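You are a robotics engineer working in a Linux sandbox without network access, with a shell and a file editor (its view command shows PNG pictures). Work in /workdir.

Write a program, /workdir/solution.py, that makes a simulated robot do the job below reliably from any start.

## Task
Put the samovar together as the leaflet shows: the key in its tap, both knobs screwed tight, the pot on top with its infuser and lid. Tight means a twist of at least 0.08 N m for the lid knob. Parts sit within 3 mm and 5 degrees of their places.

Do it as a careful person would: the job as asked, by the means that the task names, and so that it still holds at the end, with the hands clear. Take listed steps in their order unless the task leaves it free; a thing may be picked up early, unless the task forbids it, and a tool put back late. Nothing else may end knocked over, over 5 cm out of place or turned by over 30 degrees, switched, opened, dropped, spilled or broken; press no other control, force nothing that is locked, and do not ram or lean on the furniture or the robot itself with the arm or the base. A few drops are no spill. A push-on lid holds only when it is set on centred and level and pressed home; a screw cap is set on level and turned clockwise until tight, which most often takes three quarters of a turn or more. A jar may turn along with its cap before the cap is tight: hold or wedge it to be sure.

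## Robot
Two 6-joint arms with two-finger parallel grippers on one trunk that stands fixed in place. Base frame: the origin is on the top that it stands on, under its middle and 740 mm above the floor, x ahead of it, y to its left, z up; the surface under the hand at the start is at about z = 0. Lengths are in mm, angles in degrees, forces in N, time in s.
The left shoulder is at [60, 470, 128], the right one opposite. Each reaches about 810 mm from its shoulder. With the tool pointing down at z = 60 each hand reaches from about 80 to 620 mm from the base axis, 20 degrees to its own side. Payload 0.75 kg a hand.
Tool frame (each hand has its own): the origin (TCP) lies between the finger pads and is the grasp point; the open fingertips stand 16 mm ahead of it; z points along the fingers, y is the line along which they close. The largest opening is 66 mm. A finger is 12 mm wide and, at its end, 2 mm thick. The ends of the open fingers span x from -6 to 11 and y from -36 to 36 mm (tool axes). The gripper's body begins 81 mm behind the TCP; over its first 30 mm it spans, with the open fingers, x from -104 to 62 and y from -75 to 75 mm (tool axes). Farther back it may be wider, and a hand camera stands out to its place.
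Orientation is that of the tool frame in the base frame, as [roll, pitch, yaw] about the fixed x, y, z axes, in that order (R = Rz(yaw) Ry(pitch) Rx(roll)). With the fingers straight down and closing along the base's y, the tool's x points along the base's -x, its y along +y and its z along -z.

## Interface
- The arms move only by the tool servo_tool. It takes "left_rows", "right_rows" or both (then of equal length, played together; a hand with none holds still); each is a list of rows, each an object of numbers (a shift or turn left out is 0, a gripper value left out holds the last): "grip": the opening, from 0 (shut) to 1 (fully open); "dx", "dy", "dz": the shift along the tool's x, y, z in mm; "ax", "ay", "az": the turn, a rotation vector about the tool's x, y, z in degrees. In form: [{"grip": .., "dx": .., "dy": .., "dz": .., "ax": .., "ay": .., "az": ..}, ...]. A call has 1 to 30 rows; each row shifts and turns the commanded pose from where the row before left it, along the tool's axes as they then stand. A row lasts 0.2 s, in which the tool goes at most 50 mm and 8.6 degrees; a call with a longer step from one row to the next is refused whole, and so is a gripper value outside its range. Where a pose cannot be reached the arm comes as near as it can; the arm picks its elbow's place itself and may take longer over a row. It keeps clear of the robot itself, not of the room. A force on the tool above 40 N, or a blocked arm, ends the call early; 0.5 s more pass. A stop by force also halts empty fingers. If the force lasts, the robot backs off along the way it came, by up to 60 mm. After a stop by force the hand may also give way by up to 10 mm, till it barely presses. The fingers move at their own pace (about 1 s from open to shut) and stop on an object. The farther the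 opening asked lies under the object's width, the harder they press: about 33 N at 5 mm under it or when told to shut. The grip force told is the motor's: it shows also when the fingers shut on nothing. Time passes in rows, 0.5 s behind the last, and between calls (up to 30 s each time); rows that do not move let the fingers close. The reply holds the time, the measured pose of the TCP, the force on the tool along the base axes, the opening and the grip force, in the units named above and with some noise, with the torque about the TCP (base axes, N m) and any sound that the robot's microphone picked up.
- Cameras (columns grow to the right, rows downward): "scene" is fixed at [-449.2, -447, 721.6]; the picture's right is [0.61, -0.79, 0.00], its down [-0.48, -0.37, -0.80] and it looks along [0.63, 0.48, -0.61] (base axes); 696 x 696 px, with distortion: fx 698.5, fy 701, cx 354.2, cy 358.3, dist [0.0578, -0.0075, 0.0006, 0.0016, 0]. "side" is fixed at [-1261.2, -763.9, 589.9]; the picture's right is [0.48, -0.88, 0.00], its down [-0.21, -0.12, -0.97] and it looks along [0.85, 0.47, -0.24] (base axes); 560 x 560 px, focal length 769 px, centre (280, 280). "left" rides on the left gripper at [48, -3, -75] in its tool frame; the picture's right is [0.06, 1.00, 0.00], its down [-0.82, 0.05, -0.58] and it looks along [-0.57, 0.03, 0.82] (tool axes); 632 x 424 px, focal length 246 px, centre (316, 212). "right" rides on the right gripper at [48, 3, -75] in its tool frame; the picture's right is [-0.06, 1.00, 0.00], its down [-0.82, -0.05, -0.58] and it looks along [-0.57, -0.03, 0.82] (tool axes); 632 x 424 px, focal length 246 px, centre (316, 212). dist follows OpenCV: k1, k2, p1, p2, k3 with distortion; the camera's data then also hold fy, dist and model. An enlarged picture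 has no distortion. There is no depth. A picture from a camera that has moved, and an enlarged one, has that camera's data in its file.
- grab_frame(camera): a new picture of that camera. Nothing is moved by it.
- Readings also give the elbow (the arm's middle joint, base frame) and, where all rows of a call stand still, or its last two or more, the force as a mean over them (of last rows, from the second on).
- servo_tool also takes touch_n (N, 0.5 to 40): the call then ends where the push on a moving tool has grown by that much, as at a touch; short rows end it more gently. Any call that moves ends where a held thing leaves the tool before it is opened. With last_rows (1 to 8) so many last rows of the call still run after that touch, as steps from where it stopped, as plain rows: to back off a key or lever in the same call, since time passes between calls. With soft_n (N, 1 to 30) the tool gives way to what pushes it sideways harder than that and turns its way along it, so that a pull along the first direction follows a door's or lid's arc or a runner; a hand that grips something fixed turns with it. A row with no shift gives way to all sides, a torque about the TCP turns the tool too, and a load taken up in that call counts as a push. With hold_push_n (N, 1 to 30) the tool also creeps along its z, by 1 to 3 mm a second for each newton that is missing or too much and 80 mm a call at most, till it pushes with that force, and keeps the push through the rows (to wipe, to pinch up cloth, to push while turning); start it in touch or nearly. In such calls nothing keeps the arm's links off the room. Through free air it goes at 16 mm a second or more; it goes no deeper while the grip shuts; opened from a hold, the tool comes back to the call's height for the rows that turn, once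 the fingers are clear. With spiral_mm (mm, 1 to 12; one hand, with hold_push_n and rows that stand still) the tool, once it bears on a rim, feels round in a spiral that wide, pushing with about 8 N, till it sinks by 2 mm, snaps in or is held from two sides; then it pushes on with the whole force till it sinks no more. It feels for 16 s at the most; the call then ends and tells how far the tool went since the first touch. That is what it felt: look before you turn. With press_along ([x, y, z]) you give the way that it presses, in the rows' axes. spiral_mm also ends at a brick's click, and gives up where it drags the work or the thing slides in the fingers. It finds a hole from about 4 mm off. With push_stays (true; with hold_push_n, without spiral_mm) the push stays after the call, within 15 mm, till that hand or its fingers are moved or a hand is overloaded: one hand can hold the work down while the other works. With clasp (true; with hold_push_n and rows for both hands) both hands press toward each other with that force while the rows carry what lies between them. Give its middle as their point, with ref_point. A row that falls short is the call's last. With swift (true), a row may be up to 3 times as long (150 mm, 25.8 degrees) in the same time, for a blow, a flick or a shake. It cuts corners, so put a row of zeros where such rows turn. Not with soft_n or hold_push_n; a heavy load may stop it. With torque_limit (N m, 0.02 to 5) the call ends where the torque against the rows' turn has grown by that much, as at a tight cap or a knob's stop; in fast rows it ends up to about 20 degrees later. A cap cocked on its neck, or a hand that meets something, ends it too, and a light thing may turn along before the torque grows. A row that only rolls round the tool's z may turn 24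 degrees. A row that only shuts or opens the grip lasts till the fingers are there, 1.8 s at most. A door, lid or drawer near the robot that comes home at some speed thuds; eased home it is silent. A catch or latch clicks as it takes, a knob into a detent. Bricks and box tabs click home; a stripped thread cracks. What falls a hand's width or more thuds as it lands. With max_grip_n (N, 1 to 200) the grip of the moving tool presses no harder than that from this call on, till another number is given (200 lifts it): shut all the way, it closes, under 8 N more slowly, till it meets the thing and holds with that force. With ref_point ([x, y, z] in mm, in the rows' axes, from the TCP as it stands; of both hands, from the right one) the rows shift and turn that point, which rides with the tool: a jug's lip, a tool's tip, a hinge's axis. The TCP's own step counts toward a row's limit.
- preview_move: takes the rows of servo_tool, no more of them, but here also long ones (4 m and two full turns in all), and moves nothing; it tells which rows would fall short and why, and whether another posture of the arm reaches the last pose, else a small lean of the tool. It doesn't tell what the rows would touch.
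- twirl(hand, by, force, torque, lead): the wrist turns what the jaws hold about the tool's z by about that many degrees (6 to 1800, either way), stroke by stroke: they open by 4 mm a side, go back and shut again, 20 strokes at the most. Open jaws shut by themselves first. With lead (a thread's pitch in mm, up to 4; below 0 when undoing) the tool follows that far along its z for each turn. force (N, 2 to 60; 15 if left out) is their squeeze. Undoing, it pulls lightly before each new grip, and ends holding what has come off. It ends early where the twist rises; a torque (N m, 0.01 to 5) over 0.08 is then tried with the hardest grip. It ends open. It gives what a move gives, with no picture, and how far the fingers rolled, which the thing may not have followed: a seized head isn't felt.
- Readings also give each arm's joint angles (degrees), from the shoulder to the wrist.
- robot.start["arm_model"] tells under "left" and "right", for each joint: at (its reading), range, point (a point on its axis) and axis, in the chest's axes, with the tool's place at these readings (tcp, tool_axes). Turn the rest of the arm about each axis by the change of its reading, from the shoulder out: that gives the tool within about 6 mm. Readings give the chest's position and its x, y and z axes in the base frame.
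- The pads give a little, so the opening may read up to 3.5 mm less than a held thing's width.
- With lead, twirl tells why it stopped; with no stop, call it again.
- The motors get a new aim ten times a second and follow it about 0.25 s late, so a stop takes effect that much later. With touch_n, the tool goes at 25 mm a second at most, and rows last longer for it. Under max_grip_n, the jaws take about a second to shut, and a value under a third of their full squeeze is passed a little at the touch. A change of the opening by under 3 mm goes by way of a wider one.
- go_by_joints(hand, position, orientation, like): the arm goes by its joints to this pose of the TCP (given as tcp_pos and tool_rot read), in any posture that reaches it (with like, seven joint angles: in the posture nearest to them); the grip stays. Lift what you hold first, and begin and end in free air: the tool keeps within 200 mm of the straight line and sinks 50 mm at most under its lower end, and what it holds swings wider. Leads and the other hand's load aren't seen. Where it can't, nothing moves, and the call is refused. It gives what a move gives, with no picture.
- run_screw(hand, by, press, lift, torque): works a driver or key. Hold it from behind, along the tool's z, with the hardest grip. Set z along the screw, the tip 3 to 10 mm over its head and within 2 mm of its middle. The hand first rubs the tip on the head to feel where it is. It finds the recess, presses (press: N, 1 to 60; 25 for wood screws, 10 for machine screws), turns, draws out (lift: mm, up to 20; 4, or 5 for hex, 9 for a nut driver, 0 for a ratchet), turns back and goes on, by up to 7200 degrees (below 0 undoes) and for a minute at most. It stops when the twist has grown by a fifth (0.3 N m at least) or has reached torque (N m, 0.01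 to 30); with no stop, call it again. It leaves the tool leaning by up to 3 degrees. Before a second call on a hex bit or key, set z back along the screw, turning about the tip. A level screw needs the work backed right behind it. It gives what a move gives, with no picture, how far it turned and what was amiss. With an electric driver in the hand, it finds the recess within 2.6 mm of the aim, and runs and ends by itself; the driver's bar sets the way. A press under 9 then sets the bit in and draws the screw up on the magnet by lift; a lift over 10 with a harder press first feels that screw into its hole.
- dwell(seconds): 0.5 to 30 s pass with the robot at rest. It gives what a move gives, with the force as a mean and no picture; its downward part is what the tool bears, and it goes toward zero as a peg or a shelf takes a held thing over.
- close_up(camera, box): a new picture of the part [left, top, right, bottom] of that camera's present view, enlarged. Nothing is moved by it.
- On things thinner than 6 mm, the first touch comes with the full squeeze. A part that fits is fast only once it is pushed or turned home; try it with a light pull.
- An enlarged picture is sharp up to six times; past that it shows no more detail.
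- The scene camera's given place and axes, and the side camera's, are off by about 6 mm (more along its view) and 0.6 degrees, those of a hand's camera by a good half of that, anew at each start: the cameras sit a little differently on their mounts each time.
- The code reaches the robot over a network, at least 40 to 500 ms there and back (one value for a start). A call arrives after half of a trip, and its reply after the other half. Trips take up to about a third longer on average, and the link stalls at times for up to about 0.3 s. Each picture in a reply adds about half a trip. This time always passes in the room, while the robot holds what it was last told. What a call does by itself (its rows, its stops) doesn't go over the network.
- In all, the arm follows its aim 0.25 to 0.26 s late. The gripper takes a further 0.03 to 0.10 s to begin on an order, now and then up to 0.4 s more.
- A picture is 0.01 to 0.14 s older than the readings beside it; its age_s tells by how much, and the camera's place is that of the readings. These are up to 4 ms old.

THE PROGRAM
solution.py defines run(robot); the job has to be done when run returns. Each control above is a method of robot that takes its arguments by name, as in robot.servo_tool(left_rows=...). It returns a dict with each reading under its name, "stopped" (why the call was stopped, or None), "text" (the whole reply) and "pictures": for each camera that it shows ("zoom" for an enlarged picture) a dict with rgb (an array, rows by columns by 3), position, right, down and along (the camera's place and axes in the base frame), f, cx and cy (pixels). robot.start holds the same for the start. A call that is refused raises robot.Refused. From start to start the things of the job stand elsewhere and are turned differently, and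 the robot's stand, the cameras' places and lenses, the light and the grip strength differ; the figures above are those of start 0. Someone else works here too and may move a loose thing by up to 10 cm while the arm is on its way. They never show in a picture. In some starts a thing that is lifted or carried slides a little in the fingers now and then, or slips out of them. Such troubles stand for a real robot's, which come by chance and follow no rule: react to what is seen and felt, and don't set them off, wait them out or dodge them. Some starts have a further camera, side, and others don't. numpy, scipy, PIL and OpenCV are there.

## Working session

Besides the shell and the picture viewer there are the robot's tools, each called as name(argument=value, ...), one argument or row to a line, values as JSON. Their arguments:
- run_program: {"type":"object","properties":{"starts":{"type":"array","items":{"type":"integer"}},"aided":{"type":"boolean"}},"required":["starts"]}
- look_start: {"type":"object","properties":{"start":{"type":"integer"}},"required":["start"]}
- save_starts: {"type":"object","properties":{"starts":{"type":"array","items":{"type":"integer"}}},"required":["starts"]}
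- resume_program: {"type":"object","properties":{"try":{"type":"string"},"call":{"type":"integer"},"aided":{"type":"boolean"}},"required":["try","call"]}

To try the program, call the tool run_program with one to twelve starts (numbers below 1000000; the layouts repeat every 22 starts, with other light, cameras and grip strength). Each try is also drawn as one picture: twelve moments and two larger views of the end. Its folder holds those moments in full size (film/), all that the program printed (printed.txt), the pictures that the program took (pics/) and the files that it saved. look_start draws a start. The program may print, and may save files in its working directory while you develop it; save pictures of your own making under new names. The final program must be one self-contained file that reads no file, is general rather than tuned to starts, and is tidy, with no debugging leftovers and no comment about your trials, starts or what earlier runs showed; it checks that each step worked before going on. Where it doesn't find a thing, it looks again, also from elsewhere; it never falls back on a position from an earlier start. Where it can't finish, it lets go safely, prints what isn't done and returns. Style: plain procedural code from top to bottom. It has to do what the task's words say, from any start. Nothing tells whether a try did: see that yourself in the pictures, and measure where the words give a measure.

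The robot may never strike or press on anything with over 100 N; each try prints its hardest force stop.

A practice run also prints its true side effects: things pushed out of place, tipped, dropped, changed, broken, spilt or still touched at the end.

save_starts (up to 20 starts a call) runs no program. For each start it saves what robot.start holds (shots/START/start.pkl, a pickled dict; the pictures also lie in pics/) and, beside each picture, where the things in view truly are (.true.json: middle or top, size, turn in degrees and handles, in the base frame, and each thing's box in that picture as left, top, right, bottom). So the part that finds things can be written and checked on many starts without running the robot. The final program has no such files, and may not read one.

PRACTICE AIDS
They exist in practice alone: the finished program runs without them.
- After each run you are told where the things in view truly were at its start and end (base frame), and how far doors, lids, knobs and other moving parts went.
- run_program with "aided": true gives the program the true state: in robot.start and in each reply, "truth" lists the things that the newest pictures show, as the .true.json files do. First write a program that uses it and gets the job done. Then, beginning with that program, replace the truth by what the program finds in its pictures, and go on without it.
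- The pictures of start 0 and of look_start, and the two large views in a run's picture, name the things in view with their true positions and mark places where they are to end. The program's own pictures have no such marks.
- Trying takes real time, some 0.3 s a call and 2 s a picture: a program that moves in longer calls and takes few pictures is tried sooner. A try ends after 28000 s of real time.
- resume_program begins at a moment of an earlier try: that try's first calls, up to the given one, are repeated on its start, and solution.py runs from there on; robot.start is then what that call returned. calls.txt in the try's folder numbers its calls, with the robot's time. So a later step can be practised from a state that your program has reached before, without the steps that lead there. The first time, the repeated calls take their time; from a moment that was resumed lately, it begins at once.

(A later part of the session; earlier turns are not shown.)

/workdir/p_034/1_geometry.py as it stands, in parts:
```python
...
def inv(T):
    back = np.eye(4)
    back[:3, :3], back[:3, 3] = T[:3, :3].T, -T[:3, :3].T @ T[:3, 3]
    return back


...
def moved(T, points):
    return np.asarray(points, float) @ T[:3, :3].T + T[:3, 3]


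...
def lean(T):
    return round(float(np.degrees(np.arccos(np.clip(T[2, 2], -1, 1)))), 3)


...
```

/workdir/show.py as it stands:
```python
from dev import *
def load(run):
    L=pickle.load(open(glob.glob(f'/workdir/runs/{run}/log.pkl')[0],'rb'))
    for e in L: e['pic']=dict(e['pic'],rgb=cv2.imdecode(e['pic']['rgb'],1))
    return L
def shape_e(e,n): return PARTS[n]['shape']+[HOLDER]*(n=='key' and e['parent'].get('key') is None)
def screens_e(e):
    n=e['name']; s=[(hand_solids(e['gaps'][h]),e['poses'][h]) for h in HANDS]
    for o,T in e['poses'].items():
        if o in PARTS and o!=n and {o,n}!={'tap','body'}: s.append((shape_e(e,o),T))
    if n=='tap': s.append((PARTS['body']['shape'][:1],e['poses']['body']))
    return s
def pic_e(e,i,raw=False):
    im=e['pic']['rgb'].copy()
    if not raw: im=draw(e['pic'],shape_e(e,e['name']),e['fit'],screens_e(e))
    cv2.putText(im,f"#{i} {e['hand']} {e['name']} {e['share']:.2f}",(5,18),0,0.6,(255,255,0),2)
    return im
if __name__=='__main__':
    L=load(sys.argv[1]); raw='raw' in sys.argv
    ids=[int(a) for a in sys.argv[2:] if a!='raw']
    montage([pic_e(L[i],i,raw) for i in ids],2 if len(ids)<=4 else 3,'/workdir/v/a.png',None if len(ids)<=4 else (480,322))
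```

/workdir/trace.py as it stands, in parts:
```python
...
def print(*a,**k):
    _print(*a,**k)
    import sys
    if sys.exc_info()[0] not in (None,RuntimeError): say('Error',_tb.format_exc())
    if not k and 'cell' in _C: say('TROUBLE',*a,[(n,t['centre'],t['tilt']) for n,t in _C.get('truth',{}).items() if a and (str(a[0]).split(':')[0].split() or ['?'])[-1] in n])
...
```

```bash
cd /workdir; for s in 182 183 184 185 186 187; do echo == $s; grep -E "TROUBLE|DROP|confirm.*(key|knob) True|plan |REST|lowered|STEP" runs/035_start$s/trace.txt | sed 's/np.float64//g; s/array//g' | awk -F'[][]' '$2>45' | cut -c1-175 | head -24; done
```

```text
== 182
[149] plan left key tilt 0 tool 0 joints [-91.9  -3.9 128.1   1.   55.5  89.9]
[167] DROP key [ 62.3 249.7  53.6]
[167] TROUBLE key: DROPPED [('tap key', [62.0, 215.0, 14.0], 91)]
[175] confirm left key True [ 87.1 220.5  15.8] 99 (([ 89. , 215.9,  11.3]), (-78.9), 'lean', 83.7, [([62.0, 215.0, 14.0], 91)])
[220] confirm left right knob True [ 73.  355.    4.2] 0 (([ 75.5, 358.9,   4.2]), (0.0), 'lean', 0.0, [([78.0, 359.0, 18.0], 0), ([76.0, 304.0, 18.0], 0)])
[220] plan left key None
[221] plan right key None
[221] TROUBLE key: no grip is in reach [('tap key', [62.0, 215.0, 14.0], 91)]
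[225] confirm left key True [ 86.1 215.    8. ] 80 (([ 86. , 219.6,  14.9]), (-76.0), 'lean', 91.7, [([62.0, 215.0, 14.0], 91)])
[227] plan left key None
[228] plan right key None
[228] TROUBLE key: no grip is in reach [('tap key', [62.0, 215.0, 14.0], 91)]
[232] confirm left key True [ 86.1 217.    8. ] 80 (([ 86.4, 219.7,  14.6]), (-85.4), 'lean', 91.8, [([62.0, 215.0, 14.0], 91)])
[234] plan left key None
[235] plan right key None
[235] TROUBLE key: no grip is in reach [('tap key', [62.0, 215.0, 14.0], 91)]
[245] confirm left key True [ 83.1 224.5  15.8] 99 (([ 85.4, 222.1,  14.6]), (-67.6), 'lean', 91.8, [([62.0, 215.0, 14.0], 91)])
[247] plan left key None
[248] plan right key None
[248] TROUBLE key: no grip is in reach [('tap key', [62.0, 215.0, 14.0], 91)]
[258] confirm left key True [ 86.1 217.    8. ] 80 (([ 85.7, 220.1,  14.2]), (-67.7), 'lean', 91.2, [([62.0, 215.0, 14.0], 91)])
[260] plan left key None
[261] plan right key None
[261] TROUBLE key: no grip is in reach [('tap key', [62.0, 215.0, 14.0], 91)]
== 183
[48] plan left key tilt 0 tool 0 joints [ -95.3    4.2  121.3    2.7   55.3 -102.9]
[64] DROP key [ 30.9 200.4  47.2]
[64] TROUBLE key: DROPPED [('tap key', [74.0, 224.0, 15.0], 82)]
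[71] confirm left key True [ 51.8 206.4  15.8] 99 (([ 49. , 209.4,  17.7]), (111.4), 'lean', 98.8, [([77.0, 221.0, 13.0], 99)])
[73] plan left key tilt 70 tool 29 joints [-57.3   9.  133.2 -37.2  48.9 -49.1]
[95] REST left key [ 34.3 203.6   8.2] lean 0 joints [-116.6   46.    90.1   30.5  110.5 -153.2]
[107] lowered 25.0
[108] TROUBLE key: something is in the way under it [('tap key', [32.0, 207.0, 74.0], 3)]
[110] REST left key [66.7 63.7  9.9] lean 90 joints [ -77.6   18.3  116.9  -23.4   33.8 -113. ]
[137] lowered 1.8
[142] confirm left key True [64.  66.4 33.1] 118 (([64.4, 60.4, 13.9]), (154.1), 'lean', 98.8, [([78.0, 90.0, 9.0], 99)])
[144] plan left key tilt -50 tool 49 joints [-66.8  20.7 131.8 -97.2  36.1 143.3]
[157] REST left key [65.2 64.5  9.9] lean 90 joints [-70.   17.8 126.2 -69.7  30.  116.1]
[184] lowered 1.4
[189] confirm left key True [64.4 63.8 15.8] 99 (([64.5, 63.5, 13.4]), (148.5), 'lean', 97.7, [([79.0, 89.0, 9.0], 99)])
[191] plan left key tilt -50 tool 48 joints [-66.6  20.5 131.2 -94.5  35.6 143.7]
[202] REST left key [64.7 64.8  9.9] lean 90 joints [-68.7  18.8 126.4 -73.6  31.9 120.2]
[230] lowered 2.3
[235] confirm left key True [66.  68.4 33.1] 118 (([64.7, 64. , 14.9]), (149.9), 'lean', 100.4, [([81.0, 89.0, 9.0], 99)])
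[237] plan left key tilt -55 tool 44 joints [-66.4  20.6 127.4 -80.5  35.4 128.8]
[252] REST left key [327.5 111.5   9.9] lean 90 joints [-42.   20.5 118.9 -54.7  21.3  85.9]
[281] lowered 1.3
[305] confirm left key True [328.5 112.9  15.8] 99 (([327.9, 111.5,  13.9]), (-166.4), 'lean', 98.6, [([322.0, 140.0, 9.0], 99)])
[307] plan left key tilt -55 tool 43 joints [-40.2  21.1 124.9 -96.4  21.7 129.1]
== 184
[51] plan left key tilt 0 tool 0 joints [-90.2   2.6 121.8  -2.1  55.2 -87.7]
[66] DROP key [ 48.2 206.5  46.6]
[66] TROUBLE key: DROPPED [('tap key', [93.0, 180.0, 13.0], 99)]
[81] confirm left key True [117.7 145.8  33.1] 118 (([ 64.7, 176.6,  17.7]), (97.6), 'lean', 98.8, [([93.0, 180.0, 13.0], 99)])
[83] plan left key tilt 70 tool 30 joints [-59.2  20.3 117.  -35.   58.1 -46.5]
[98] REST left key [ 52.3 209.5   8.2] lean 0 joints [-117.    40.6   97.9   31.4  103.  -156.3]
[119] lowered 4.9
[125] confirm left key True [ 49.  211.    8.2] 0 (([ 52.6, 210. ,   8.2]), (117.9), 'lean', 0.0, [([52.0, 208.0, 38.0], 0)])
[127] plan left key tilt 0 tool 0 joints [ -90.6    1.9  122.4   -2.2   54.7 -118.9]
[143] DROP key [ 54.1 203.1  50.2]
[143] TROUBLE key: DROPPED [('tap key', [35.0, 250.0, 13.0], 99)]
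[292] TROUBLE key: it was not found [('tap key', [36.0, 250.0, 13.0], 99)]
[292] TROUBLE key: it was not found [('tap key', [36.0, 250.0, 13.0], 99)]
[292] TROUBLE key: it was not found [('tap key', [36.0, 250.0, 13.0], 99)]
[292] TROUBLE key: it was not found [('tap key', [36.0, 250.0, 13.0], 99)]
[292] TROUBLE key: it was not found [('tap key', [36.0, 250.0, 13.0], 99)]
[292] TROUBLE key: it was not found [('tap key', [36.0, 250.0, 13.0], 99)]
[292] TROUBLE key: it was not found [('tap key', [36.0, 250.0, 13.0], 99)]
[292] TROUBLE key: it was not found [('tap key', [36.0, 250.0, 13.0], 99)]
[292] STEP key False
[292] STEP left True
[293] STEP right True
[293] TROUBLE Not done: key []
== 185
[50] plan left key tilt 0 tool 0 joints [-90.2   1.9 122.3  -3.3  54.9 -99.6]
[64] DROP key [ 58.8 203.5  50.6]
[64] TROUBLE key: DROPPED [('tap key', [51.0, 245.0, 14.0], 97)]
[71] confirm left key True [ 76.2 232.4  15.8] 99 (([ 75.7, 230.6,  20. ]), (-120.7), 'lean', 102.4, [([51.0, 245.0, 13.0], 99)])
[73] plan left key None
[74] plan right key None
[74] plan left left knob None
[74] plan right left knob None
[74] TROUBLE key: no grip is in reach [('tap key', [51.0, 245.0, 13.0], 99)]
[78] confirm left left knob True [ 61.  275.   29.9] 180 (([ 60.2, 277. ,   4.2]), (-0.0), 'lean', 0.0, [([50.0, 327.0, 18.0], 0), ([61.0, 276.0, 18.0], 0)])
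[80] plan left key None
[81] plan right key None
[81] plan left left knob tilt -5 tool 5 joints [-90.8  -2.3 133.5  -1.3  52.9  12.2]
[100] REST left left knob [80. 90.  0.] lean 0 joints [ -83.3   24.6  101.1   -8.7   51.5 -110.9]
[122] lowered 4.9
[124] TROUBLE key: no grip is in reach [('tap key', [51.0, 245.0, 13.0], 99)]
[127] confirm left left knob True [81.  89.   4.2] 0 (([80.8, 88.2,  0. ]), (0.0), 'lean', 0.0, [([50.0, 327.0, 18.0], 0), ([83.0, 89.0, 14.0], 0)])
[129] plan left key tilt 80 tool 22 joints [-117.8   -0.8  139.8   30.1   42.6   67.5]
[144] REST left key [ 51.1 211.8   8.2] lean 0 joints [-116.8   46.6   94.9   31.1  110.3 -163.8]
[154] lowered 27.0
[155] TROUBLE key: something is in the way under it [('tap key', [53.0, 212.0, 79.0], 1)]
[157] REST left key [132.4  81.5   9.9] lean 90 joints [ -71.8   17.   115.3  -11.8   37.  -145.6]
[181] lowered 1.5
[187] confirm left key True [133.5  80.9  15.8] 99 (([133.3,  81.2,  15.4]), (160.6), 'lean', 101.1, [([143.0, 108.0, 9.0], 99)])
== 186
[54] plan left key tilt 0 tool 0 joints [-87.9   2.2 122.8  -2.   54.2  86.7]
[69] DROP key [ 83.1 211.2  41.9]
[69] TROUBLE key: DROPPED [('tap key', [94.0, 197.0, 55.0], 33)]
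[76] confirm left key True [ 72.6 175.4  33.1] 118 (([ 67.8, 171.8,  23.2]), (49.6), 'lean', 105.9, [([89.0, 150.0, 12.0], 105)])
[78] plan left key tilt -80 tool 26 joints [-75.8  29.9  99.6 -17.4  72.3 151.7]
[92] REST left key [100.2  68.5   9.9] lean 90 joints [-89.8  24.9 105.3   8.6  41.8 -49.5]
[113] lowered 6.9
[119] confirm left key True [ 42.6 127.4  33.1] 118 (([100.8,  67.6,  15.1]), (-134.5), 'lean', 100.4, [([79.0, 88.0, 9.0], 99)])
[121] plan left key tilt -55 tool 44 joints [-108.4   20.9  126.8   79.9   36.2 -131.6]
[135] REST left key [ 71.5 212.7   8.2] lean 0 joints [-111.8   33.1  102.6   27.7   92.6   26.6]
[159] lowered 3.3
[165] confirm left key True [ 73.  217.    8.2] 0 (([ 72.4, 214.4,   8.2]), (122.3), 'lean', 0.0, [([64.0, 217.0, 38.0], 0)])
[167] plan left key tilt 0 tool 0 joints [-89.1   1.8 123.1  -2.4  54.6  60.8]
[182] DROP key [ 77.  207.9  57.4]
[182] TROUBLE key: DROPPED [('tap key', [161.0, 174.0, 18.0], 117)]
[191] confirm left key True [148.7 193.   32.8] 108 (([158.3, 196.2,  31.8]), (25.6), 'lean', 114.5, [([161.0, 174.0, 18.0], 117)])
[193] plan left key tilt -110 tool 11 joints [-75.8  19.3 110.3   6.5  58.2 165.3]
[210] REST left key [100.   70.8  25.1] lean 110 joints [-87.6  27.   99.1  -1.4  52.9 -42.4]
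[210] TROUBLE key: no clear way [('tap key', [161.0, 175.0, 55.0], 117)]
[212] REST left key [100.   70.8  25. ] lean 110 joints [-87.7  26.9  99.2  -1.1  52.7 -42.4]
[212] TROUBLE key: no clear way [('tap key', [162.0, 173.0, 59.0], 116)]
[214] REST left key [99.8 70.5 24.9] lean 110 joints [-87.5  26.9  99.4  -1.5  52.5 -42.1]
[214] TROUBLE key: no clear way [('tap key', [162.0, 172.0, 61.0], 116)]
[216] REST left key [99.6 70.4 24.8] lean 110 joints [-87.4  26.9  99.4  -1.6  52.5 -41.7]
== 187
[54] plan left key tilt 0 tool 0 joints [-87.2   1.2 123.7   1.5  54.9 -91.5]
[68] DROP key [ 71.5 225.7  51.8]
[68] TROUBLE key: DROPPED [('tap key', [78.0, 192.0, 13.0], 99)]
[75] confirm left key True [ 50.9 183.5  15.8] 99 (([ 50.4, 184.5,  18.4]), (100.6), 'lean', 100.1, [([78.0, 192.0, 13.0], 99)])
[77] plan left key None
[78] plan right key None
[78] TROUBLE key: no grip is in reach [('tap key', [78.0, 192.0, 13.0], 99)]
[81] confirm left key True [ 50.9 183.5  15.8] 99 (([ 50.7, 184.1,  17.9]), (103.3), 'lean', 99.5, [([78.0, 192.0, 13.0], 99)])
[83] plan left key None
[84] plan right key None
[84] TROUBLE key: no grip is in reach [('tap key', [78.0, 192.0, 13.0], 99)]
[87] confirm left key True [ 50.9 183.5  15.8] 99 (([ 50.1, 183. ,  17.9]), (103.5), 'lean', 99.7, [([78.0, 192.0, 13.0], 99)])
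[89] plan left key None
[90] plan right key None
[90] TROUBLE key: no grip is in reach [('tap key', [78.0, 192.0, 13.0], 99)]
[93] confirm left key True [ 50.9 183.5  15.8] 99 (([ 50.6, 182.4,  18.2]), (105.7), 'lean', 100.1, [([78.0, 192.0, 13.0], 99)])
[95] plan left key None
[96] plan right key None
[96] TROUBLE key: no grip is in reach [('tap key', [78.0, 192.0, 13.0], 99)]
[99] confirm left key True [ 50.9 183.5  15.8] 99 (([ 50.5, 182. ,  18.1]), (104.3), 'lean', 99.8, [([78.0, 192.0, 13.0], 99)])
[101] plan left key None
[102] plan right key None
[102] TROUBLE key: no grip is in reach [('tap key', [78.0, 192.0, 13.0], 99)]
[105] confirm left key True [ 50.9 181.5  15.8] 99 (([ 50.4, 181.9,  18.1]), (103.4), 'lean', 99.9, [([78.0, 192.0, 13.0], 99)])
```

```bash
cd /workdir && p(){ awk -F'[][]' -v a=$2 -v b=$3 '$2>=a && $2<=b' runs/035_start$1/trace.txt | grep -v "low \[" | cut -c1-150; }; p 183 95 108; echo; p 185 144 155; echo; p 184 98 119; echo; p 186 135 159; echo; p 186 205 212; grep -E "REST|lowered|TROUBLE" runs/035_start186/trace.txt | tail -8 | cut -c1-140
```

```text
[95]   see left key #79 share 0.57 sig 3.7 d [-1.6 -3.3 -0.6] [-4.5 -1.5  4.7] 
[95]   see left key #80 share 0.58 sig 2.7 d [-1.6 -3.3 -0.5] [-6.5 -2.5  5. ] 
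[95]   see left key #81 share 0.57 sig 1.0 d [-1.7 -3.3 -0.7] [-3.4 -1.1  4.5] 
[95]   see left key #82 share 0.56 sig 3.1 d [-2.6 -3.2 11.8] [-16.    9.6   3.4] 
[95]   see left key #83 share 0.49 sig 1.0 d [-0.1 -3.6  0.3] [ 3.7 -0.3  4.2] 
[95]   see left key #84 share 0.42 sig 2.2 d [ 0.5 -4.4 -7.6] [ 1.1 -9.3  6.6] 
[95]   see left key #85 share 0.49 sig 3.1 d [ -5.7  -6.4 -14.5] [  8.6 -15.1   5.4] 
[95]   see left key #86 share 0.42 sig 2.3 d [-8.  -4.1  3.5] [0.8 7.5 5. ] 
[95]   see left key #87 share 0.37 sig 2.0 d [ 0.7 -6.2 -4.7] [ 8.1 -3.2  6.4] 
[95]   see left key #88 share 0.48 sig 4.1 d [-5.4 -5.5 15.6] [-1.   6.1  4.7] 
[95]   see left key #89 share 0.49 sig 2.8 d [-0.6 -3.6 12.9] [-4.   4.7  5.7] 
[95]   see left key #90 share 0.58 sig 1.6 d [ 3.2 -1.3  4.5] [-4.1 -1.3  4.5] 
[95]   see left key #91 share 0.57 sig 2.7 d [-6.5 -5.3  2.2] [-3.4 -1.2  4.5] 
[95]   see left key #92 share 0.58 sig 1.8 d [-1.6 -3.2 -0.4] [-8.4 -3.1  5.1] 
[95]   see left key #93 share 0.57 sig 1.7 d [ 3.2 -1.3 -3.6] [-3.9 -1.3  4.5] 
[95]   see left key #94 share 0.51 sig 3.1 d [-6.3 -5.2 -4. ] [-8.9 -3.9  5.4] 
[95]   see left key #95 share 0.56 sig 3.1 d [-1.5 -3.2 -7.5] [-12.1  -5.3   6. ] 
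[95]   see left key #96 share 0.50 sig 3.3 d [ 4.3 -1.6 -4.5] [1.7 8.3 4.2] 
[95]   see left key #97 share 0.58 sig 3.9 d [-6.5 -5.2 -9.6] [-7.6 -3.1  5. ] 
[95]   see left key #98 share 0.56 sig 3.7 d [ -1.7  -3.3 -12.6] [-0.2  0.5  3.6] 
[95]   see left key #99 share 0.50 sig 3.9 d [ 4.7 -1.2 -9. ] [-2.9  3.7  4.9] 
[95]   see left key #100 share 0.51 sig 4.8 d [ -6.2  -5.1 -13.8] [-9.5 -4.1  5.5] 
[95]   see left key #101 share 0.56 sig 4.6 d [ -1.   -3.1 -15.5] [-7.8 -3.3  5.2] 
[95]   see left key #102 share 0.46 sig 5.2 d [  4.9  -0.9 -10.6] [-6.3  6.3  4.3] 
[95] REST left key [ 34.3 203.6   8.2] lean 0 joints [-116.6   46.    90.1   30.5  110.5 -153.2]
[97] travel left [ 23.7 195.6 102.8] miss [ 3.8  0.4 -1.6 -0.   0.6  1.2]
[98]   see left key #103 share 0.56 sig 1.5 d [-1.  -1.4  0.2] [-0.4 -1.1  0.9] 
[98]   unseen left holder
[100] settle 2 miss [ 0.5  0.  -3.  -0.3  0.1 -0.2]
[107] lowered 25.0
[108] TROUBLE key: something is in the way under it [('tap key', [32.0, 207.0, 74.0], 3)]

[144]   see left key #115 share 0.52 sig 3.4 d [ 0.6 -5.2 -0.9] [ 2.   0.2 -4.4] 
[144]   see left key #116 share 0.52 sig 2.1 d [ 0.6 -5.2 -0.9] [ 2.2  0.2 -4.4] 
[144]   see left key #117 share 0.52 sig 0.9 d [ 0.6 -5.3 -0.9] [ 1.9  0.4 -4.5] 
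[144]   see left key #118 share 0.50 sig 2.4 d [ 1.  -4.9 11. ] [ -6.8 -11.8  -3.9] 
[144]   see left key #119 share 0.51 sig 2.7 d [  2.8  -7.2 -12.4] [ 9.9 13.  -5. ] 
[144]   see left key #120 share 0.35 sig 2.3 d [-2.3 -7.5 -7.5] [ 1.5  1.7 -8.6] 
[144]   see left key #121 share 0.43 sig 3.2 d [  4.8  -7.6 -15. ] [ 9.1 15.3 -5. ] 
[144]   see left key #122 share 0.37 sig 2.8 d [-0.6 -0.1 -9.2] [12.8  5.  -5. ] 
[144]   see left key #123 share 0.29 sig 2.3 d [-4.1  0.3 -3. ] [ 6.9 -2.5  7.5] 
[144]   see left key #124 share 0.40 sig 3.4 d [ 5.  -7.6  9.9] [-1.2 -5.2 -3.2] 
[144]   see left key #125 share 0.51 sig 2.5 d [ 0.6 -5.3  7.1] [ 1.8  0.4 -4.5] 
[144]   see left key #126 share 0.51 sig 2.0 d [-4.3 -2.4  5. ] [ 2.   0.3 -4.5] 
[144]   see left key #127 share 0.51 sig 2.9 d [ 5.4 -8.1  1.2] [ 1.8  0.4 -4.5] 
[144]   see left key #128 share 0.52 sig 1.2 d [ 0.6 -5.2 -0.9] [ 1.9  0.4 -4.5] 
[144]   see left key #129 share 0.52 sig 1.3 d [-4.3 -2.4 -3. ] [ 2.   0.3 -4.6] 
[144]   see left key #130 share 0.50 sig 3.1 d [ 5.4 -8.1 -5.8] [ 2.1  0.3 -4.4] 
[144]   see left key #131 share 0.52 sig 2.3 d [ 0.6 -5.3 -7.9] [ 1.9  0.3 -4.5] 
[144]   see left key #132 share 0.52 sig 2.8 d [ -4.3  -2.4 -10. ] [ 2.1  0.2 -4.4] 
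[144]   see left key #133 share 0.24 sig 2.2 d [-3.7 -0.7 -5.7] [-5.8  7.7 -6.1] 
[144]   see left key #134 share 0.50 sig 3.5 d [  0.6  -5.2 -12.9] [ 1.8  0.5 -4.5] 
[144]   see left key #135 share 0.52 sig 4.1 d [ -4.2  -2.3 -15. ] [ 2.   0.2 -4.4] 
[144]   see left key #136 share 0.28 sig 3.9 d [-6.1  1.4 -8.3] [-4.2 -3.3 -2.4] 
[144]   see left key #137 share 0.51 sig 4.9 d [  0.6  -5.2 -17.9] [ 1.7  0.5 -4.5] 
[144]   see left key #138 share 0.52 sig 5.5 d [ -4.2  -2.4 -20. ] [ 2.7 -0.1 -4.3] 
[144] REST left key [ 51.1 211.8   8.2] lean 0 joints [-116.8   46.6   94.9   31.1  110.3 -163.8]
[146] travel left [ 40.4 206.6 101.5] miss [ 0.9  1.8 -2.7 -0.1  0.6  0.7]
[147]   see left key #139 share 0.56 sig 1.0 d [ 0.3  0.5 -0.3] [ 0.4 -0.1  0.8] 
[147]   unseen left holder
[149] settle 2 miss [ 0.1  0.7 -3.8  0.4 -0.1 -0.3]
[154] lowered 27.0
[155] TROUBLE key: something is in the way under it [('tap key', [53.0, 212.0, 79.0], 1)]

[98]   see left key #104 share 0.55 sig 2.4 d [-1.4 -2.2  0.3] [ 3.  -1.   0.6] 
[98]   see left key #105 share 0.55 sig 1.6 d [-1.4 -2.2  0.3] [ 4.2 -0.9  0.5] 
[98]   see left key #106 share 0.57 sig 1.6 d [-1.4 -2.3  0.2] [12.2  0.5 -0.7] 
[98]   see left key #107 share 0.57 sig 3.1 d [-1.9 -2.6 12.4] [10.7 15.4  1. ] 
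[98]   see left key #108 share 0.55 sig 2.7 d [ -4.1  -2.5 -11.9] [  7.2 -15.5  -0.4] 
[98]   see left key #109 share 0.40 sig 1.4 d [-4.4 -3.6  3.7] [-1.4  4.7  1.4] 
[98]   see left key #110 share 0.50 sig 3.3 d [ -7.9  -2.7 -15.5] [  2.8 -19.4   0.3] 
[98]   see left key #111 share 0.46 sig 2.0 d [-6.9 -2.5 -0.8] [0.7 3.4 1.1] 
[98]   see left key #112 share 0.37 sig 1.8 d [-2.2 -5.7 -4.1] [ 5.3 -7.7  2.7] 
[98]   see left key #113 share 0.42 sig 3.1 d [-4.5 -3.  13.9] [ 1.  10.2  0.7] 
[98]   see left key #114 share 0.52 sig 2.5 d [-1.7 -2.3  7.6] [ 1.3 -1.   0.9] 
[98]   see left key #115 share 0.56 sig 2.4 d [ 3.7 -1.3  5.2] [ 8.4 -0.2  0. ] 
[98]   see left key #116 share 0.57 sig 3.2 d [-6.5 -3.3  3.2] [13.1  0.8 -0.5] 
[98]   see left key #117 share 0.56 sig 2.0 d [-1.3 -1.9  0.6] [-10.9  -3.2   2. ] 
[98]   see left key #118 share 0.56 sig 1.4 d [ 3.7 -1.2 -2.7] [ 3.8 -0.9  0.4] 
[98]   see left key #119 share 0.56 sig 2.5 d [-6.5 -3.2 -3.7] [ 7.5 -0.3  0. ] 
[98]   see left key #120 share 0.57 sig 2.4 d [-1.4 -2.3 -6.8] [11.1  0.4 -0.2] 
[98]   see left key #121 share 0.56 sig 3.2 d [ 3.7 -1.4 -9.9] [10.9  0.3 -0.2] 
[98]   see left key #122 share 0.54 sig 3.7 d [-6.7 -2.2 -8.7] [12.7  1.4 -3.4] 
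[98]   see left key #123 share 0.57 sig 3.4 d [ -1.4  -2.3 -11.8] [10.7  0.3 -0.2] 
[98]   see left key #124 share 0.53 sig 3.7 d [ 4.5 -0.9 -8.6] [-2.2  4.1  0.5] 
[98]   see left key #125 share 0.55 sig 4.1 d [ -6.5  -3.2 -13.6] [ 6.6 -0.5  0. ] 
[98]   see left key #126 share 0.52 sig 4.0 d [ -0.6  -1.9 -10.7] [-0.5  4.2  0.3] 
[98]   see left key #127 share 0.32 sig 1.9 d [ 2.1 -2.5 -1.9] [-8.7 -2.6  0.7] 
[98] REST left key [ 52.3 209.5   8.2] lean 0 joints [-117.    40.6   97.9   31.4  103.  -156.3]
[99] travel left [ 42.7 203.9 102.5] miss [ 2.2  0.6 -0.9  0.2  0.5  0.7]
[100]   see left key #128 share 0.51 sig 2.3 d [-1.9 -0.2 -0.2] [ 0.8  2.  -2.6] 
[100]   unseen left holder
[102] settle 2 miss [ 0.1  0.8 -3.   0.1 -0.1  0.5]
[119] lowered 4.9

[135]   see left key #115 share 0.58 sig 0.5 d [-0.2  0.2  0.3] [ 0.2 -0.8  0.5] 
[135]   see left key #116 share 0.58 sig 0.3 d [-0.1  0.3  0.3] [ 0.2 -0.8  0.6] 
[135]   see left key #117 share 0.58 sig 0.2 d [-0.   0.4  0.2] [ 0.3 -0.8  0.9] 
[135]   see left key #118 share 0.59 sig 2.4 d [  1.6  -2.4 -12.6] [11.1  9.3 -0.3] 
[135]   see left key #119 share 0.59 sig 2.4 d [ 0.3 -0.6 13.2] [-10.8 -11.1   0.2] 
[135]   see left key #120 share 0.31 sig 2.7 d [-0.6 -1.8 -5.8] [14.4 -2.2  6.4] 
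[135]   see left key #121 share 0.48 sig 3.0 d [-0.6 -1.  14.6] [-4.4 -9.7 -5.9] 
[135]   see left key #122 share 0.29 sig 1.5 d [-3.8  1.4 -3.1] [-0.6 -2.2  1.4] 
[135]   see left key #123 share 0.34 sig 2.7 d [ 5.6 -5.9  6.8] [ 2.3 -9.1 -4.1] 
[135]   see left key #124 share 0.59 sig 1.7 d [-3.2  3.6  4.2] [ 0.2 -0.8  0.7] 
[135]   see left key #125 share 0.59 sig 2.4 d [-0.3  0.2  8.3] [ 0.2 -0.9  0.4] 
[135]   see left key #126 share 0.14 sig 2.2 d [-5.3 -9.7  4.3] [-0.7 -3.6 -8. ] 
[135]   see left key #127 share 0.59 sig 1.9 d [-3.3  3.6 -3.8] [ 0.2 -0.8  0.6] 
[135]   see left key #128 share 0.59 sig 0.2 d [-0.1  0.5  0.2] [ 0.3 -0.8  0.9] 
[135]   see left key #129 share 0.59 sig 1.7 d [ 2.9 -2.8  4.4] [ 0.2 -0.8  0.8] 
[135]   see left key #130 share 0.39 sig 2.1 d [ 1.8  3.6 -9. ] [5.2 1.7 1.7] 
[135]   see left key #131 share 0.43 sig 2.2 d [-5.1  0.1 -6.9] [ 0.1  2.5 -3.8] 
[135]   see left key #132 share 0.58 sig 1.3 d [ 2.8 -2.7 -2.6] [ 0.3 -0.8  0.8] 
[135]   see left key #133 share 0.38 sig 2.1 d [ 2.8  2.2 -7.5] [12.3  2.2  2.8] 
[135]   see left key #134 share 0.37 sig 2.3 d [ 1.2 -1.2 -6.2] [ 5.3 -5.  -2.2] 
[135]   see left key #135 share 0.39 sig 1.8 d [-5.7 -0.9 -3.3] [-2.2  0.6 -4.4] 
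[135]   see left key #136 share 0.38 sig 2.1 d [ 0.4 -5.1 -9.2] [7.2 4.3 0.9] 
[135]   see left key #137 share 0.32 sig 3.0 d [-4.1 -2.3 -7.7] [11.4 10.5 -2.6] 
[135]   see left key #138 share 0.34 sig 1.9 d [3.3 3.2 0.8] [-7.2 -1.1  6.1] 
[135] REST left key [ 71.5 212.7   8.2] lean 0 joints [-111.8   33.1  102.6   27.7   92.6   26.6]
[136] travel left [ 59.6 205.6  99.9] miss [-2.   1.1 -1.1  0.3 -0.7  0.8]
[137]   see left key #139 share 0.60 sig 0.3 d [ 0.1 -0.1 -0.4] [-0.2  0.2  0.1] 
[138]   see left holder #140 share 0.24 sig 4.1 d [-0.2 11.4 -4.2] [-0.6  0.4 -0. ] 
[138]   see left holder #141 share 0.56 sig 2.6 d [-8.8  6.9  1.5] [-1.5 -0.2 -0.1] 
[141] settle 3 miss [-0.4  0.2 -2.4 -0.2 -0.1  0.1]
[159] lowered 3.3

[207] settle 4 miss [-0.1  0.2  1.3  0.3  0.  -0.2]
[208] gap left 0 18.5 33.2
[210]   see left key #202 share 0.49 sig 1.1 d [-0.  -0.3 -0.5] [-2.   0.3  1.2] 
[210]   see left key #203 share 0.48 sig 1.3 d [ 1.3 -2.2  4.1] [3.1 2.4 0.3] 
[210]   see left key #204 share 0.48 sig 0.3 d [ 0.9 -0.1  0.1] [-1.3  0.4 -0.3] 
[210]   see left key #205 share 0.55 sig 2.9 d [0.8 0.6 0.4] [ -3.8 -10.1  -8.4] 
[210]   see left key #206 share 0.44 sig 2.6 d [ 2.3  1.9 -2.8] [  7.4 -11.8  -6.1] 
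[210]   see left key #207 share 0.44 sig 4.2 d [ 2.3 -2.1  3.7] [ -4.2  -9.3 -13.1] 
[210]   see left key #208 share 0.43 sig 2.1 d [-1.5  0.9 -9.4] [-3.8  0.2  3.1] 
[210]   see left key #209 share 0.34 sig 1.7 d [ 0.7  1.5 -2.4] [0.8 3.4 6.3] 
[210]   see left key #210 share 0.37 sig 2.4 d [-1.4 -0.2 -5. ] [2.8 3.6 2.5] 
[210]   see left key #211 share 0.53 sig 3.6 d [ 2.6 -5.6  6.8] [  6.  -12.6  -6.5] 
[210]   see left key #212 share 0.56 sig 3.6 d [ 1.3 -2.5 12.8] [11.4 -9.  -7.3] 
[210]   see left key #213 share 0.49 sig 3.5 d [-1.1  2.7 13.9] [ 4.6  1.4 -0.6] 
[210]   see left key #214 share 0.53 sig 2.8 d [ 4.  -8.   4.3] [10.  -5.9 -5.7] 
[210]   see left key #215 share 0.48 sig 0.9 d [ 1.5 -2.4  4.6] [ 3.9  1.9 -0.1] 
[210]   see left key #216 share 0.50 sig 1.7 d [-2.6  5.1  0.3] [-1.8  0.2  1. ] 
[210]   see left key #217 share 0.30 sig 3.1 d [ 6.9 -5.1 -2.1] [-6.6  6.6 -3.2] 
[210]   see left key #218 share 0.51 sig 1.8 d [ 1.2 -0.4 -6.2] [-0.4  0.7 -0.5] 
[210]   see left key #219 share 0.54 sig 2.9 d [-1.4  3.7 -2.7] [ 8.6 -7.4 -6. ] 
[210]   see left key #220 share 0.26 sig 3.5 d [ 8.9 -2.6 -5.4] [-9.7 -0.6 -7. ] 
[210]   see left key #221 share 0.52 sig 3.2 d [ 1.6 -2.9 -6.4] [ 6.3 -0.4 -2.1] 
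[210]   see left key #222 share 0.52 sig 3.2 d [-0.9  1.7 -4.6] [ 8.4 -0.9 -2.7] 
[210]   see left key #223 share 0.26 sig 3.2 d [ 8.2 -5.3  6.3] [13.4 -3.5 -3.4] 
[210]   see left key #224 share 0.31 sig 3.9 d [  4.3   1.6 -12.9] [-16.8  10.2  -1.7] 
[210]   see left key #225 share 0.31 sig 1.7 d [-1.8  0.9 -5.2] [-3.9  3.2  6.2] 
[210] REST left key [100.   70.8  25.1] lean 110 joints [-87.6  27.   99.1  -1.4  52.9 -42.4]
[210] TROUBLE key: no clear way [('tap key', [161.0, 175.0, 55.0], 117)]
[211] gap left 0 18.5 32.9
[212]   see left key #226 share 0.50 sig 0.4 d [ 0.  -0.1  0.1] [-0.3 -0.4 -0. ] 
[212] REST left key [100.   70.8  25. ] lean 110 joints [-87.7  26.9  99.2  -1.1  52.7 -42.4]
[212] TROUBLE key: no clear way [('tap key', [162.0, 173.0, 59.0], 116)]
[226] TROUBLE left: no clear way []
[228] REST left key [99.3 70.1 24.6] lean 110 joints [-87.6  26.7  99.8  -1.2  51.8 -41.3]
[228] TROUBLE left: no clear way []
[230] REST left key [99.5 70.3 24.7] lean 110 joints [-87.9  26.5 100.   -0.5  51.5 -42.3]
[230] TROUBLE left: no clear way []
[232] REST left key [99.6 70.4 24.8] lean 110 joints [-88.1  26.3 100.2  -0.1  51.2 -42.7]
[258] lowered -1.5
[260] TROUBLE Not done: key []
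```

```bash
cd /workdir && cat sh2.py | head -30; cat > t38.py <<'E'
import pickle,glob,sys,numpy as np
exec(open('p/1_geometry.py').read())
for d in sorted(glob.glob('runs/03[45]_start*')):
    L=pickle.load(open(d+'/log.pkl','rb')); out={}
    for i,e in enumerate(L):
        t=e['truth'].get('tap key')
        if e['name']=='key' and e['search'] is not None and t and t['tilt']>25:
            W=inv(e['view'])@e['fit']; m=moved(W,(0,0,29.3)); off=np.linalg.norm(m-t['centre'])
            k=e['call']; r=(round(e['share'],2),round(off),i,round(lean(W)),t['tilt'])
            if k not in out or r[0]>out[k][0]: out[k]=r
    near=[(k,)+r for k,r in out.items() if r[1]<12]; far=[r[0] for r in out.values() if r[1]>=12]
    print(d[5:],'near',' '.join(f'{k}:{s}(#{i},{o}mm)' for k,s,o,i,l,tl in near[:12]),'| far',len(far),sorted(far)[-4:])
E
python t38.py | sed 's/np.float64//g' | cut -c1-420
```

```text
from show import *
# usage: sh2.py run:start:id[r] ...
ims=[]; cache={}
for a in sys.argv[1:]:
    r,s,i=a.split(':'); k=f'{r}_start{s}/'
    if k not in cache:
        cache[k]=pickle.load(open(f'/workdir/runs/{k}log.pkl','rb'))
    e=dict(cache[k][int(i.rstrip('r'))]); e['pic']=dict(e['pic'],rgb=cv2.imdecode(e['pic']['rgb'],1))
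    ims.append(pic_e(e,f'{s}:{i}',i.endswith('r')))
montage(ims,2 if len(ims)<=4 else 3,'/workdir/v/a.png',None if len(ims)<=4 else (480,322))
034_start180 near  | far 70 [(0.56), (0.56), (0.61), (0.63)]
034_start181 near  | far 0 []
034_start182 near 168:0.65(#107,2mm) 271:0.56(#177,2mm) 328:0.57(#223,10mm) 363:0.69(#259,6mm) 407:0.63(#293,4mm) 470:0.56(#433,11mm) 486:0.56(#456,5mm) 539:0.55(#600,5mm) 548:0.53(#622,9mm) | far 49 [(0.51), (0.6), (0.6), (0.62)]
034_start183 near 74:0.51(#69,1mm) 76:0.51(#81,1mm) 80:0.55(#88,2mm) 150:0.53(#162,2mm) 157:0.57(#171,3mm) 164:0.56(#181,3mm) 171:0.57(#190,4mm) 178:0.54(#199,5mm) 185:0.57(#208,5mm) 192:0.56(#217,4mm) 199:0.56(#227,4mm) | far 1 [(0.38)]
034_start184 near 72:0.58(#67,2mm) 194:0.48(#266,7mm) 212:0.53(#311,1mm) 226:0.38(#347,10mm) 231:0.54(#362,3mm) 252:0.5(#422,5mm) 267:0.51(#466,4mm) 268:0.45(#471,5mm) 285:0.54(#517,3mm) 321:0.47(#616,7mm) 323:0.54(#627,5mm) 342:0.51(#673,3mm) | far 98 [(0.58), (0.58), (0.62), (0.66)]
034_start215 near  | far 71 [(0.55), (0.56), (0.57), (0.73)]
035_start182 near 175:0.52(#118,2mm) 225:0.6(#157,5mm) 232:0.59(#167,4mm) 240:0.42(#180,6mm) 245:0.55(#191,7mm) 258:0.53(#218,6mm) 267:0.52(#238,9mm) 274:0.59(#247,5mm) 283:0.31(#268,10mm) 287:0.49(#275,4mm) 288:0.59(#281,5mm) 296:0.62(#296,6mm) | far 11 [(0.41), (0.41), (0.41), (0.42)]
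035_start183 near 71:0.53(#67,2mm) 142:0.57(#109,4mm) 189:0.55(#143,1mm) 235:0.52(#177,2mm) 305:0.56(#248,3mm) 373:0.52(#339,3mm) 375:0.35(#351,5mm) | far 70 [(0.6), (0.63), (0.64), (0.64)]
035_start184 near 73:0.52(#69,2mm) 79:0.43(#86,3mm) 81:0.53(#96,2mm) 179:0.44(#258,4mm) 181:0.4(#267,8mm) 198:0.49(#304,5mm) 200:0.49(#316,9mm) | far 68 [(0.54), (0.54), (0.55), (0.58)]
035_start185 near 71:0.53(#66,3mm) 187:0.52(#146,2mm) 255:0.51(#232,2mm) 257:0.5(#245,0mm) | far 58 [(0.54), (0.56), (0.6), (0.74)]
035_start186 near 76:0.57(#66,4mm) 118:0.5(#102,11mm) 119:0.56(#108,5mm) 191:0.61(#192,11mm) | far 2 [(0.21), (0.35)]
035_start187 near 75:0.52(#69,1mm) 81:0.53(#77,0mm) 87:0.53(#85,1mm) 93:0.53(#93,2mm) 99:0.53(#101,2mm) 105:0.56(#109,2mm) 111:0.54(#117,2mm) 117:0.54(#125,2mm) 123:0.55(#133,2mm) | far 0 []
```

```bash
cd /workdir && python sh2.py 035:187:77 035:185:245 035:184:96 035:184:304 2>&1 | tail -2
```

```text
(no output)
```

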